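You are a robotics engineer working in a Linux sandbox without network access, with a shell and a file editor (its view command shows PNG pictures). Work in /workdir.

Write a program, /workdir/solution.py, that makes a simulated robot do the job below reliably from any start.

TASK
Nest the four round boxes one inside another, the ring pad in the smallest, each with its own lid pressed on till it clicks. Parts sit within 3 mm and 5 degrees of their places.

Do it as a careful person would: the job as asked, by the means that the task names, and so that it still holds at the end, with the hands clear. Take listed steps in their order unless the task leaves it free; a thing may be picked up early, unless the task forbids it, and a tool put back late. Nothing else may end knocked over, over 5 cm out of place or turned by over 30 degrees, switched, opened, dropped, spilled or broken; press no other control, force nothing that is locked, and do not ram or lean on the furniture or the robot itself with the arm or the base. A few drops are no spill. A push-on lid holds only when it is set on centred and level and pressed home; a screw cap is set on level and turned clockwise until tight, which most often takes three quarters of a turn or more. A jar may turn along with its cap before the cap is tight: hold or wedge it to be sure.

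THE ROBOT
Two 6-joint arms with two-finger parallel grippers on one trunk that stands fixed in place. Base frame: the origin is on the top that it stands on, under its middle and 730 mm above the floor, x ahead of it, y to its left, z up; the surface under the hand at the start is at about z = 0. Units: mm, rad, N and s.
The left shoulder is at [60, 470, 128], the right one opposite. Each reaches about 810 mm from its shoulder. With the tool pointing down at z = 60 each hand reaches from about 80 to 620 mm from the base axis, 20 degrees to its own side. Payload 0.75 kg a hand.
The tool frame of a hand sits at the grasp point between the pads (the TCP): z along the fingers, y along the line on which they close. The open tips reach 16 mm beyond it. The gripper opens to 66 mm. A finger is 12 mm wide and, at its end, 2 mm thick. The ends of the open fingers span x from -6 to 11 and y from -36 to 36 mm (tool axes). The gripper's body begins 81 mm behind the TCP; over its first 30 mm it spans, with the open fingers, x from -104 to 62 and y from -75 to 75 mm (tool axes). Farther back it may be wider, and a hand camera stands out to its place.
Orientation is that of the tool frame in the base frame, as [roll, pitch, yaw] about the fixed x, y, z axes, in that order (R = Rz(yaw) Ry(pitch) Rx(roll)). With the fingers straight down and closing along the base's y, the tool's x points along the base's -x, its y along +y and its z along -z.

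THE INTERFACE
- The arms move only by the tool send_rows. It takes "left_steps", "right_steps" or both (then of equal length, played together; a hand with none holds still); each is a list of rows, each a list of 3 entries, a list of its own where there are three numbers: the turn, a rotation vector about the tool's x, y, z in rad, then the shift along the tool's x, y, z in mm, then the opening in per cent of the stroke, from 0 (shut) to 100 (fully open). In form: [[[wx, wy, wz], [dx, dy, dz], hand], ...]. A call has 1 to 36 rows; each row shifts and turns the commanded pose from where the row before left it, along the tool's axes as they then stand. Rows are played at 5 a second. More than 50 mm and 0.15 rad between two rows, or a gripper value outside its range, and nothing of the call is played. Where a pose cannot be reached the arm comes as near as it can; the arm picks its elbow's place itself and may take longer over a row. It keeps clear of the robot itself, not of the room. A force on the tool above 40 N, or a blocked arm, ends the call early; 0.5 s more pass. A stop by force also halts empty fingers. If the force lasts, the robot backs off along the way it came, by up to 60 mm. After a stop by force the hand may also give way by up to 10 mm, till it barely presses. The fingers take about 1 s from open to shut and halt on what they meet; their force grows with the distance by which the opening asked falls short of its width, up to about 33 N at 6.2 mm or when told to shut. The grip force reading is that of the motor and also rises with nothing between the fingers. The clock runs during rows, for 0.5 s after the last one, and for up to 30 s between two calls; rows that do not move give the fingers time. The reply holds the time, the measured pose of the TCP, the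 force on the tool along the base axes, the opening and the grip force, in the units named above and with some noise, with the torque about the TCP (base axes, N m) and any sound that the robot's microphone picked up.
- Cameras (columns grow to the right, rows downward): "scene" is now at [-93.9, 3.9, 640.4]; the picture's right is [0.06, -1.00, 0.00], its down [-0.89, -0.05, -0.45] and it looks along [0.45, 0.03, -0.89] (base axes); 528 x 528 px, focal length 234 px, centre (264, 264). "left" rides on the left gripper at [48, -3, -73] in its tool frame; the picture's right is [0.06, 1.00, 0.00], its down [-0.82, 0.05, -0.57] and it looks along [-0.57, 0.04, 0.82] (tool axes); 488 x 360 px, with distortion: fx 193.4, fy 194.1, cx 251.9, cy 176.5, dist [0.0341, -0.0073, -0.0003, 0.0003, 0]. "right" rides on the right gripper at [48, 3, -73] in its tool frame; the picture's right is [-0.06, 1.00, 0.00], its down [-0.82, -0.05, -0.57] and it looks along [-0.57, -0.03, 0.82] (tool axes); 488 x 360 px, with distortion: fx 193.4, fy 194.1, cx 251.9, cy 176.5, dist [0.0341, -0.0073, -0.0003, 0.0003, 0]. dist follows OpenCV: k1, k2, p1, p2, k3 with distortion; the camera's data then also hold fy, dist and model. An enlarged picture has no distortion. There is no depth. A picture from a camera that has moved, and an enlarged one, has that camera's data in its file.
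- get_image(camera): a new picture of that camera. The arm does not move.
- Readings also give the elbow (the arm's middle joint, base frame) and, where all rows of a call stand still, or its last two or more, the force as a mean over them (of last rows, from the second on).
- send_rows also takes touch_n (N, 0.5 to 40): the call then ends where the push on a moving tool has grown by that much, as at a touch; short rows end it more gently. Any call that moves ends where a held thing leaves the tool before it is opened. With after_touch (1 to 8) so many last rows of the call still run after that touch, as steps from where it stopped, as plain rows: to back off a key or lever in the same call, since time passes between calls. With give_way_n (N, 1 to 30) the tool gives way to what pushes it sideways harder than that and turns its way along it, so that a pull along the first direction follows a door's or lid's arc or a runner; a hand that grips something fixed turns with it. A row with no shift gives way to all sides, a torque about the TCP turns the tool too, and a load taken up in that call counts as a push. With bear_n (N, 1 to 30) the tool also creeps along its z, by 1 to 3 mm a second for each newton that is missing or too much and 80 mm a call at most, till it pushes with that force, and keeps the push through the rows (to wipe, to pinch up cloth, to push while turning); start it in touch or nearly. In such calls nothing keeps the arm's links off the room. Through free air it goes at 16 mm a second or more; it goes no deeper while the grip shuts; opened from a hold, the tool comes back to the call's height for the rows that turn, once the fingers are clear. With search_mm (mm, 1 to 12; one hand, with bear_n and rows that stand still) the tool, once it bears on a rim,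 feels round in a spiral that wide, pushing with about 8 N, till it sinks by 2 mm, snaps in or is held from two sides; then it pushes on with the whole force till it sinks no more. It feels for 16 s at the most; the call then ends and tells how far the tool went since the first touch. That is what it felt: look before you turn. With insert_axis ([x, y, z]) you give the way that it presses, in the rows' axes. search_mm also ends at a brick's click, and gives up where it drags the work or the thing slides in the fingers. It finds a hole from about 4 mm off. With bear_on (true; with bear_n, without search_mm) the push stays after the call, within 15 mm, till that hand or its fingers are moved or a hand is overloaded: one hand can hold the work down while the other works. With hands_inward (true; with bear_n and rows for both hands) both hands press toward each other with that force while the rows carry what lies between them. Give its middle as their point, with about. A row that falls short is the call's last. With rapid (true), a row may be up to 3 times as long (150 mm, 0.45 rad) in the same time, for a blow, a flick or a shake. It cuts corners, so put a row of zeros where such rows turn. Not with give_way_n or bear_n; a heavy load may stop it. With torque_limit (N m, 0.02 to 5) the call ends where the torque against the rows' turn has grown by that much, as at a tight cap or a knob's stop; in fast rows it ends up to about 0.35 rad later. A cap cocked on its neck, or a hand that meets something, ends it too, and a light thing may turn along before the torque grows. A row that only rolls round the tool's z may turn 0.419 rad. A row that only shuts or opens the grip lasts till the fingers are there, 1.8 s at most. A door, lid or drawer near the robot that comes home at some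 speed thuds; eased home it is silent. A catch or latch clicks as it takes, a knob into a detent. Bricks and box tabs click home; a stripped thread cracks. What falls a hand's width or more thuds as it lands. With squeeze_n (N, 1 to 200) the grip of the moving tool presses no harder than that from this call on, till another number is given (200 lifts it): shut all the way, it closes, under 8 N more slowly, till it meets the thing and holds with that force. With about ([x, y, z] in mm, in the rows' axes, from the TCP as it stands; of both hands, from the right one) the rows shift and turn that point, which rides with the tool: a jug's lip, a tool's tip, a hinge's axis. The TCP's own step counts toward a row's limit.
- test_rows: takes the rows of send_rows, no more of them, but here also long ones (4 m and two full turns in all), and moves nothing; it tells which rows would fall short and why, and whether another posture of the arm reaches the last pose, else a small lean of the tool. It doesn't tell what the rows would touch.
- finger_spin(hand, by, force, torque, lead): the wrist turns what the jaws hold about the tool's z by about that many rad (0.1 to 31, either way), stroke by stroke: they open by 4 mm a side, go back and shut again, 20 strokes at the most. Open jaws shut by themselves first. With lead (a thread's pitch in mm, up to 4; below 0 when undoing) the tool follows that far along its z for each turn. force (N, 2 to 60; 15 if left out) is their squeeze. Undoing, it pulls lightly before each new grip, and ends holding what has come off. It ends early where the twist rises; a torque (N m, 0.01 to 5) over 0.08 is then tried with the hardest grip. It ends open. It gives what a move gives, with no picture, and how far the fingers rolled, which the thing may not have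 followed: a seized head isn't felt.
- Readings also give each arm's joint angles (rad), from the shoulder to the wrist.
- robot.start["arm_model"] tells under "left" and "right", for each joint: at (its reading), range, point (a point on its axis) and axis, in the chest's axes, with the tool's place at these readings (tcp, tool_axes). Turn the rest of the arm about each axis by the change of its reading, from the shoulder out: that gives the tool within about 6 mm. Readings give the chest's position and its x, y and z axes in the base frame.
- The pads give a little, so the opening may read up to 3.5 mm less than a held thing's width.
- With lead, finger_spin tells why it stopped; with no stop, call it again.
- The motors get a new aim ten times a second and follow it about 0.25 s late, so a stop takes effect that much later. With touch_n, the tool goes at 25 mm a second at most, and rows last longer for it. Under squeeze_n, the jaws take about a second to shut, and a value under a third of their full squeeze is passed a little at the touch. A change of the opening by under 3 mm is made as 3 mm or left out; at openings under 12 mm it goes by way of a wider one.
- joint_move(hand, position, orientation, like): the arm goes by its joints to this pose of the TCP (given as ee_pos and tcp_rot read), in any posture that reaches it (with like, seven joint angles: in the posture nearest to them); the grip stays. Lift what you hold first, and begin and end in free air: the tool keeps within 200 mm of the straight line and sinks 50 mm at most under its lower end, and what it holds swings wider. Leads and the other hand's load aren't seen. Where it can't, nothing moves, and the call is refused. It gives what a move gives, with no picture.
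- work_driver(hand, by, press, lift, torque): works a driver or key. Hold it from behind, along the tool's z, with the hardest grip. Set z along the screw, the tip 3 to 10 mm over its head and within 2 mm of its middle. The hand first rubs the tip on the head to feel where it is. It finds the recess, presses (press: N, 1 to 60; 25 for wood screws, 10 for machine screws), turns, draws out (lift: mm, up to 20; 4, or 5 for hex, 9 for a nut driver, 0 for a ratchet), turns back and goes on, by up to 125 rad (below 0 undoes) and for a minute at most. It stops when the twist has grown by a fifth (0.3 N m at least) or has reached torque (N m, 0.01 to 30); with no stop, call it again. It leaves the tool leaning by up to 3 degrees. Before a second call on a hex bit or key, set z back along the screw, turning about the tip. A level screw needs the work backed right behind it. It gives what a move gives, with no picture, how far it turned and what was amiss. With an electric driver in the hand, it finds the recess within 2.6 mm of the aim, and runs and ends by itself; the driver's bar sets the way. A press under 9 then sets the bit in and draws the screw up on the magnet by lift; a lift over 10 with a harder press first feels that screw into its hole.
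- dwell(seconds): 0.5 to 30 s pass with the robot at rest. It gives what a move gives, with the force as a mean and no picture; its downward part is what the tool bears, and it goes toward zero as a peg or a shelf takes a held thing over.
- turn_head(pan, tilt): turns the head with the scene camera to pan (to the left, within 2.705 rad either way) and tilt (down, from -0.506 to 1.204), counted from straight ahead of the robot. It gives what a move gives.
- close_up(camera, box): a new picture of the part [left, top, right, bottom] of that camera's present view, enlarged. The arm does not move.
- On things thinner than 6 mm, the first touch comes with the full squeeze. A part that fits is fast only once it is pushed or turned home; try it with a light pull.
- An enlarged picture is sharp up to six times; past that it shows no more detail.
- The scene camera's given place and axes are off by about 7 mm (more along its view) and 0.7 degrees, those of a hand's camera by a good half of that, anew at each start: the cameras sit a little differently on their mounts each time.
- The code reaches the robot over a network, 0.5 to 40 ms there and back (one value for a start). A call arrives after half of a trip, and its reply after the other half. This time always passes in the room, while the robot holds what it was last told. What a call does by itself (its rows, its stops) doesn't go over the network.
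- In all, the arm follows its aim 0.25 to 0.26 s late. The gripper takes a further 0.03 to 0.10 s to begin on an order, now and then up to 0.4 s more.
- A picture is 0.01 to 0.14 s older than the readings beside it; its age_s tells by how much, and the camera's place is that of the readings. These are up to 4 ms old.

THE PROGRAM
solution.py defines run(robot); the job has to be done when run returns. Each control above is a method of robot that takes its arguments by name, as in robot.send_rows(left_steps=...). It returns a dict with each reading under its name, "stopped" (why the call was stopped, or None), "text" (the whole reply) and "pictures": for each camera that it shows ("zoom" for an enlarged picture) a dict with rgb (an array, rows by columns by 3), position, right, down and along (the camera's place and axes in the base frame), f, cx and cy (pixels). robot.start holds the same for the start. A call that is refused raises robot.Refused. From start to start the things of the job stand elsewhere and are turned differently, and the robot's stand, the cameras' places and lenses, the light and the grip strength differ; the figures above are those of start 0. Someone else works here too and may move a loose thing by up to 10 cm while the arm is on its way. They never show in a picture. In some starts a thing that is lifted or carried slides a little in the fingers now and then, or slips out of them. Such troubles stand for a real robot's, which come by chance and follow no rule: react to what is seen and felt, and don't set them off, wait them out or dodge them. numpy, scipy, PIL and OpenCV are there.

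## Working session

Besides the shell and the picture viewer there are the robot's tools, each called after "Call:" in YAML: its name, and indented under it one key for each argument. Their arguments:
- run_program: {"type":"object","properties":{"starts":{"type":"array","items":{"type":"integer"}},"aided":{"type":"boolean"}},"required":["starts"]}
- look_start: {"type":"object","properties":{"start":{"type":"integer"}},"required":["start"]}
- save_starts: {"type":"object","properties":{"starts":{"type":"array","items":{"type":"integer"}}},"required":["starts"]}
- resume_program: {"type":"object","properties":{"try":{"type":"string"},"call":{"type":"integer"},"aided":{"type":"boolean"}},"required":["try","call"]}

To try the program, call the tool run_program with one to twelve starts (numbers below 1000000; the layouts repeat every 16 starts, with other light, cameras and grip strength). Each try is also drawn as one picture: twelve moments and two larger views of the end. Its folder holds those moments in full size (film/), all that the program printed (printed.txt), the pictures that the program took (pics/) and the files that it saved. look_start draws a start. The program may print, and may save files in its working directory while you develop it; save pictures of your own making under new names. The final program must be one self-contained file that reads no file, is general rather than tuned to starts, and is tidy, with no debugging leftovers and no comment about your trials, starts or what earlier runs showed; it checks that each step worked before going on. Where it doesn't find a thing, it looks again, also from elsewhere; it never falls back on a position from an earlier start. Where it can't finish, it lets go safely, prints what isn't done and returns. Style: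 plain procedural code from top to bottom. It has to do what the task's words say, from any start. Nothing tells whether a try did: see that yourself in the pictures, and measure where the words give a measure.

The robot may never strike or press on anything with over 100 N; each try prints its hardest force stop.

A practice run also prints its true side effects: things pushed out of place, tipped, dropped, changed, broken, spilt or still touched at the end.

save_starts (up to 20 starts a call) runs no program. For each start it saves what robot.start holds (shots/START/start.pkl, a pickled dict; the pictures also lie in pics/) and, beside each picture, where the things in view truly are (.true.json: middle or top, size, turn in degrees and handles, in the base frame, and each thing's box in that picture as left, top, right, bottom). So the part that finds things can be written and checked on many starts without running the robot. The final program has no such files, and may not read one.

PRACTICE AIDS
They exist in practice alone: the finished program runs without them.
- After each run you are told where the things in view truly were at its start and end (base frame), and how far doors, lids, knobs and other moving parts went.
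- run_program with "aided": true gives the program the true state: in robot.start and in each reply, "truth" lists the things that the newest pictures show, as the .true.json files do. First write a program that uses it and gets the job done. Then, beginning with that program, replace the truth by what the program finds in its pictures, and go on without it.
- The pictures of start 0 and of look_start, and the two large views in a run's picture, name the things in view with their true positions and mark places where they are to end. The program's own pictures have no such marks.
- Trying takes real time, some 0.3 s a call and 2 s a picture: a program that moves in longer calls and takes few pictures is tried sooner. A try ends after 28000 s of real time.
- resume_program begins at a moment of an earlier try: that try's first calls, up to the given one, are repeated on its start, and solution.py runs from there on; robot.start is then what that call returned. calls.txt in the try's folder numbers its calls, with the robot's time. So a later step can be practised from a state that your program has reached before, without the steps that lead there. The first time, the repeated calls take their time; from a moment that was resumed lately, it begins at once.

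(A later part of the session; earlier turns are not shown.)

View /tmp/setb.png

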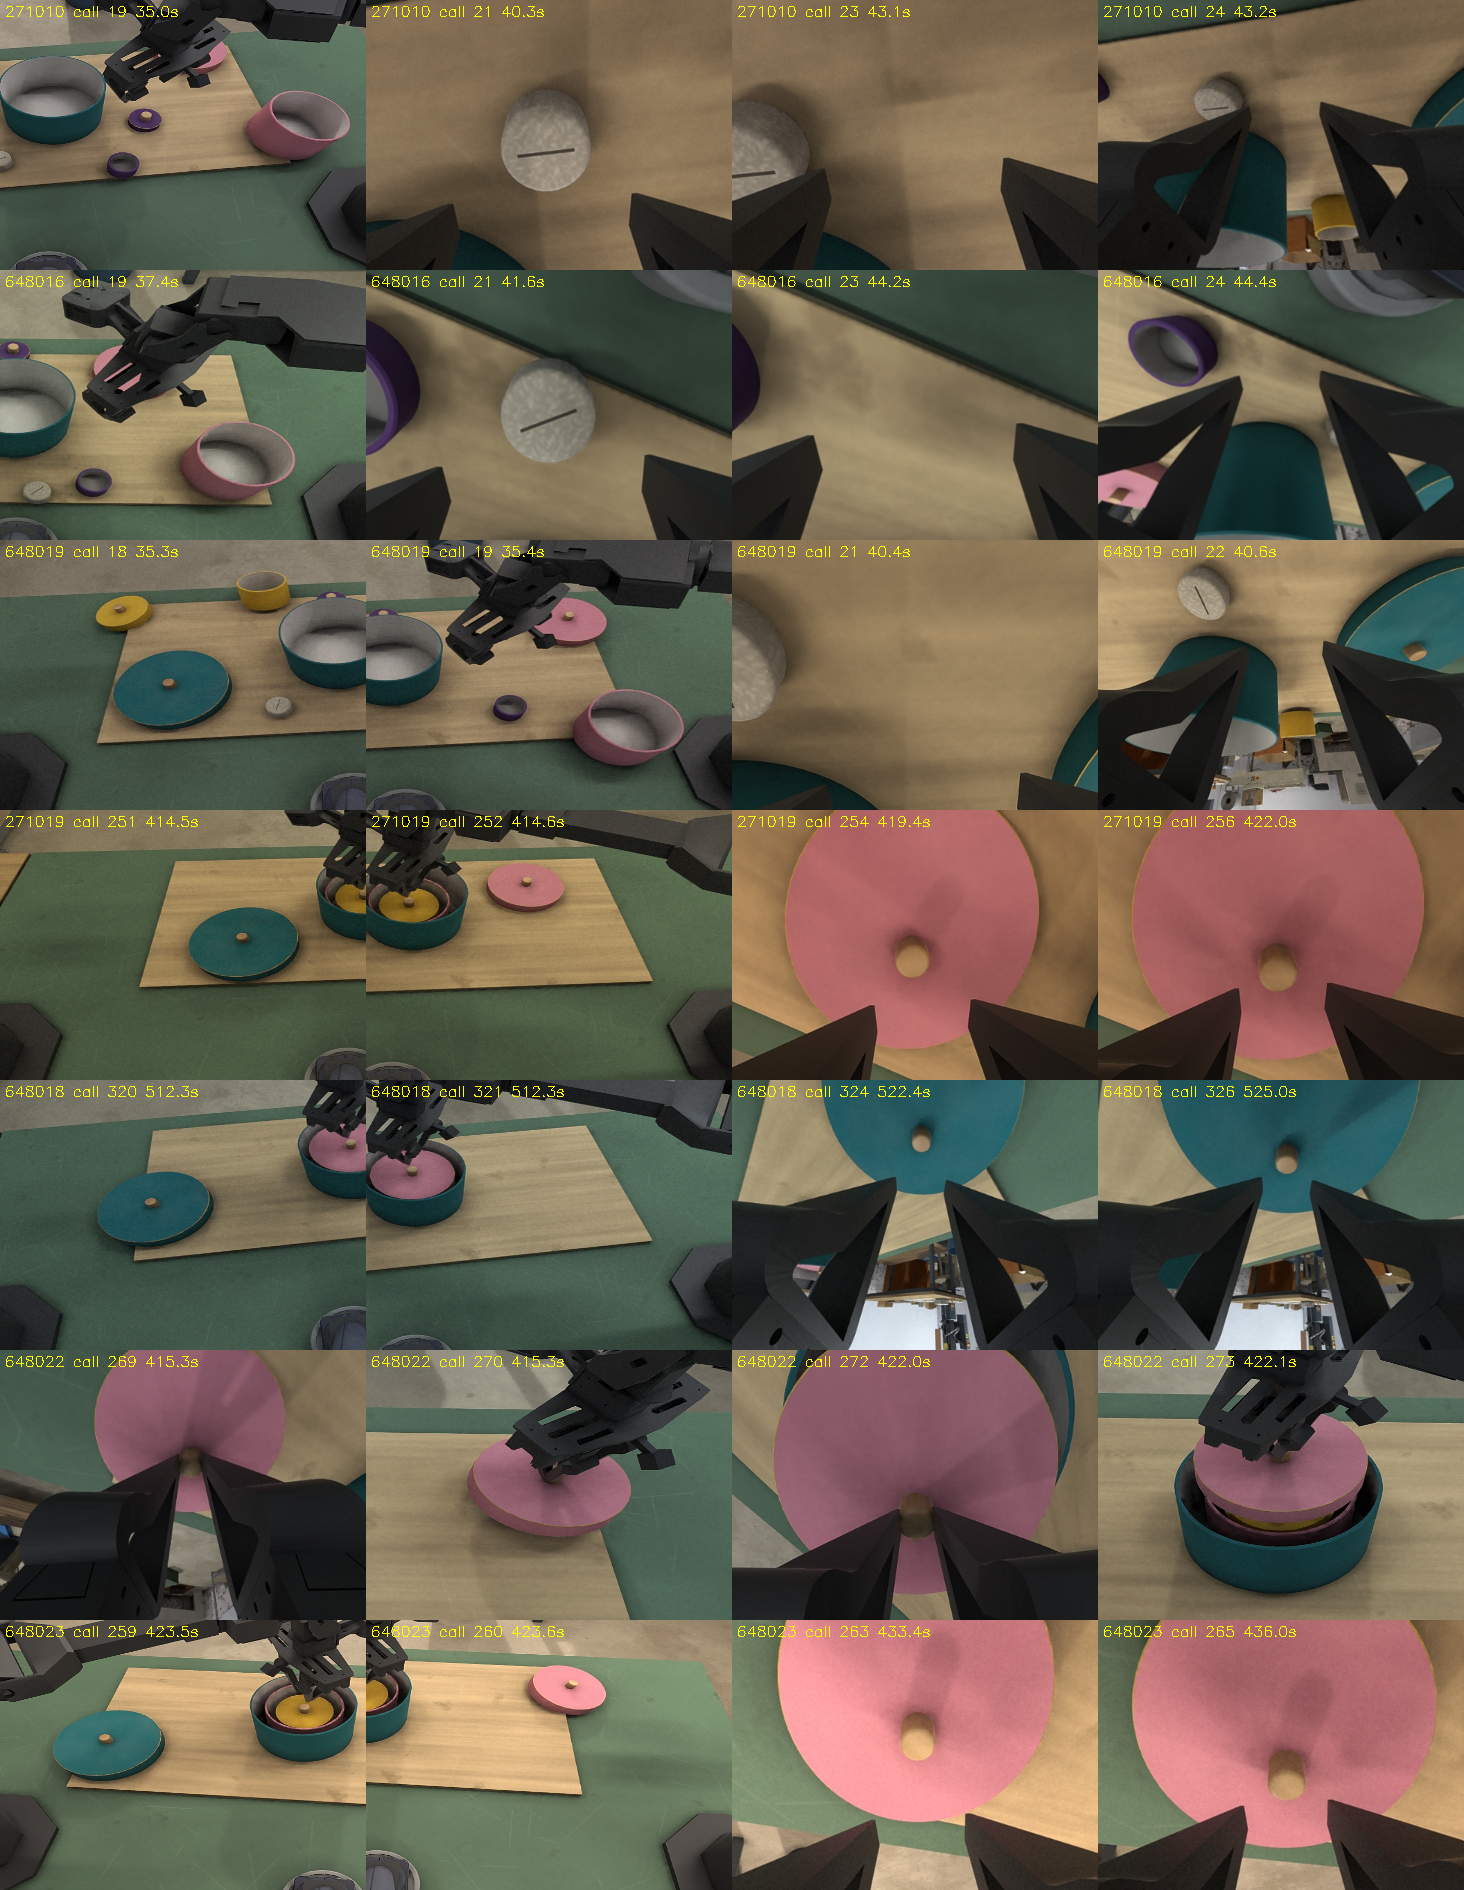

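View /tmp/m.png

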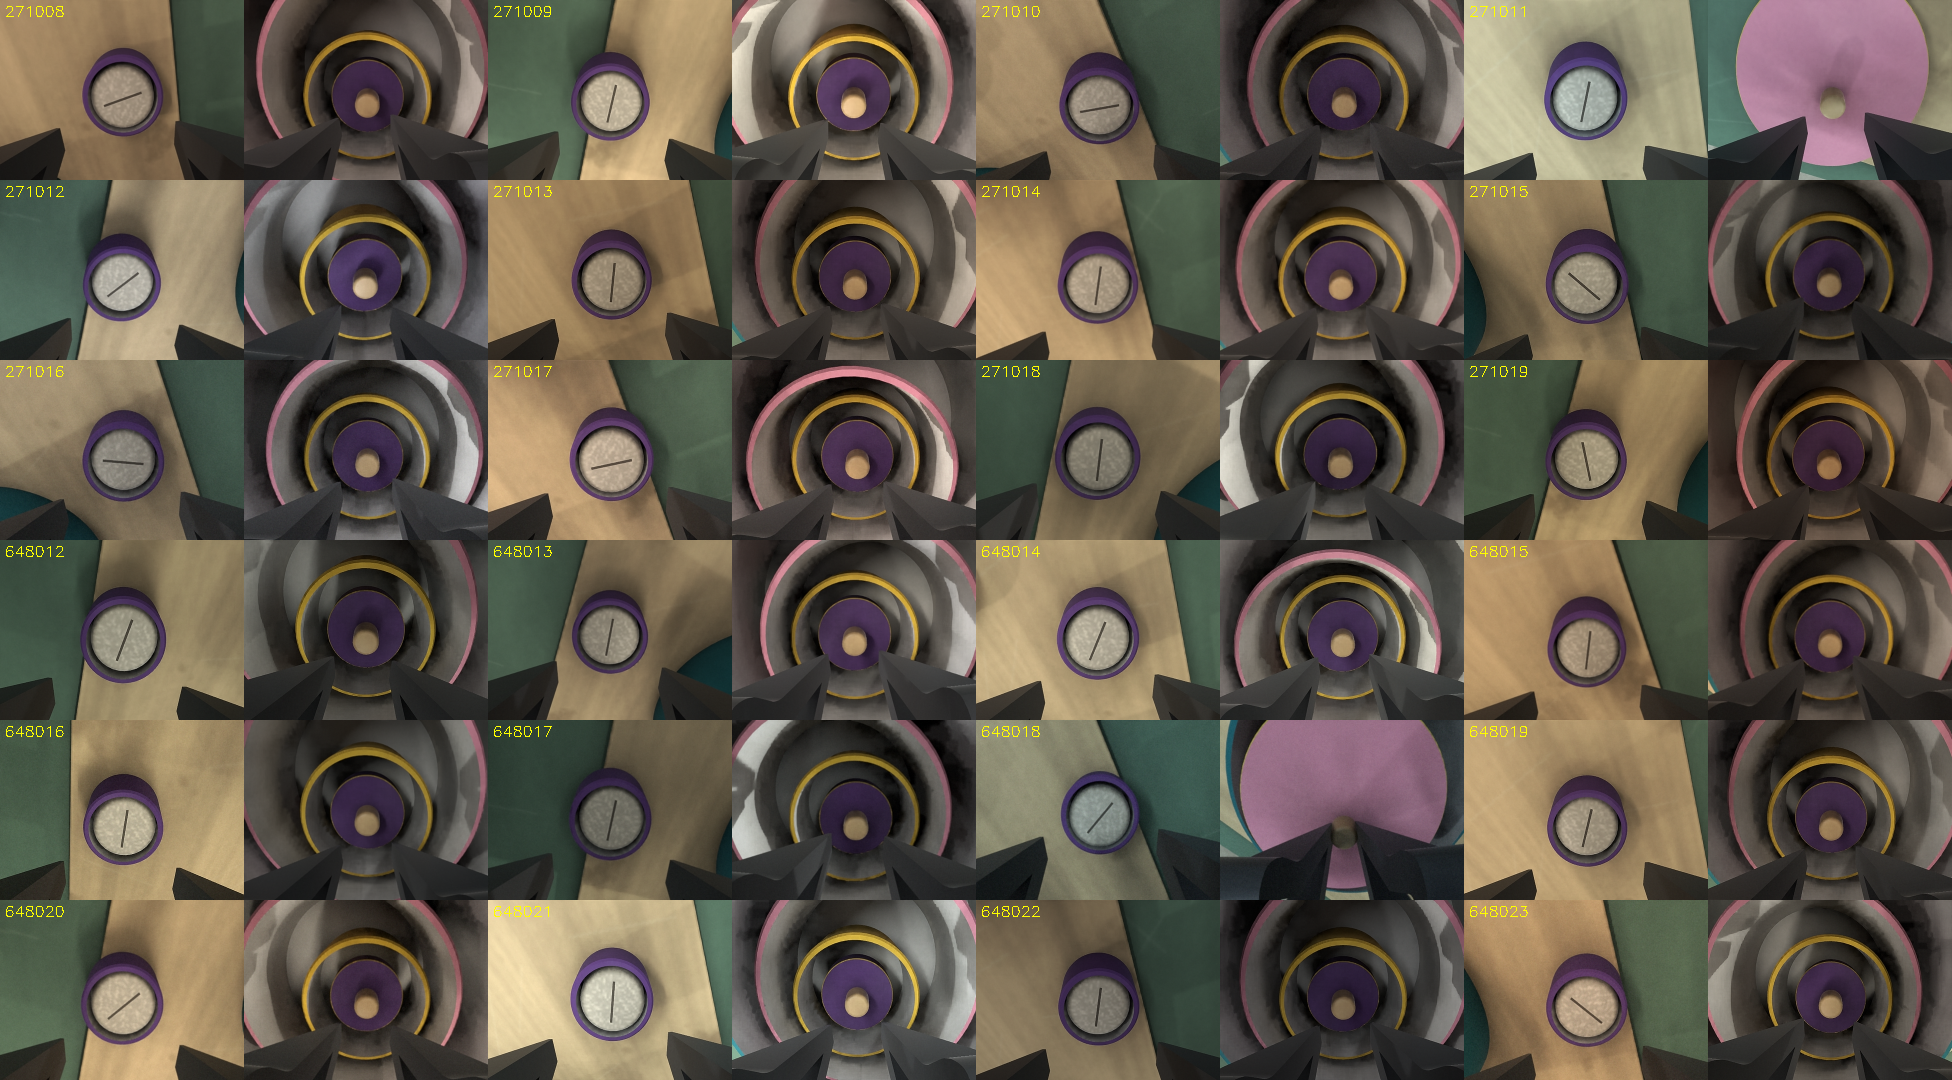

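```bash
cd /workdir; md5sum solution.py final_070.py runs/071_start648023/solution.py runs/070_start271008/solution.py; grep -n '^import\|^from' solution.py; grep -ci 'trace\|truth\|pickle\|checkpoint' solution.py; grep -l 'Not done' runs/07[01]*/printed.txt
```

```text
4a86257d04fddb8ceceea5a87248ef41  solution.py
4a86257d04fddb8ceceea5a87248ef41  final_070.py
4a86257d04fddb8ceceea5a87248ef41  runs/071_start648023/solution.py
4a86257d04fddb8ceceea5a87248ef41  runs/070_start271008/solution.py
6:from types import SimpleNamespace as Record
8:import cv2
9:import numpy as np
10:from scipy.linalg import block_diag
11:from scipy.spatial.transform import Rotation
0
```

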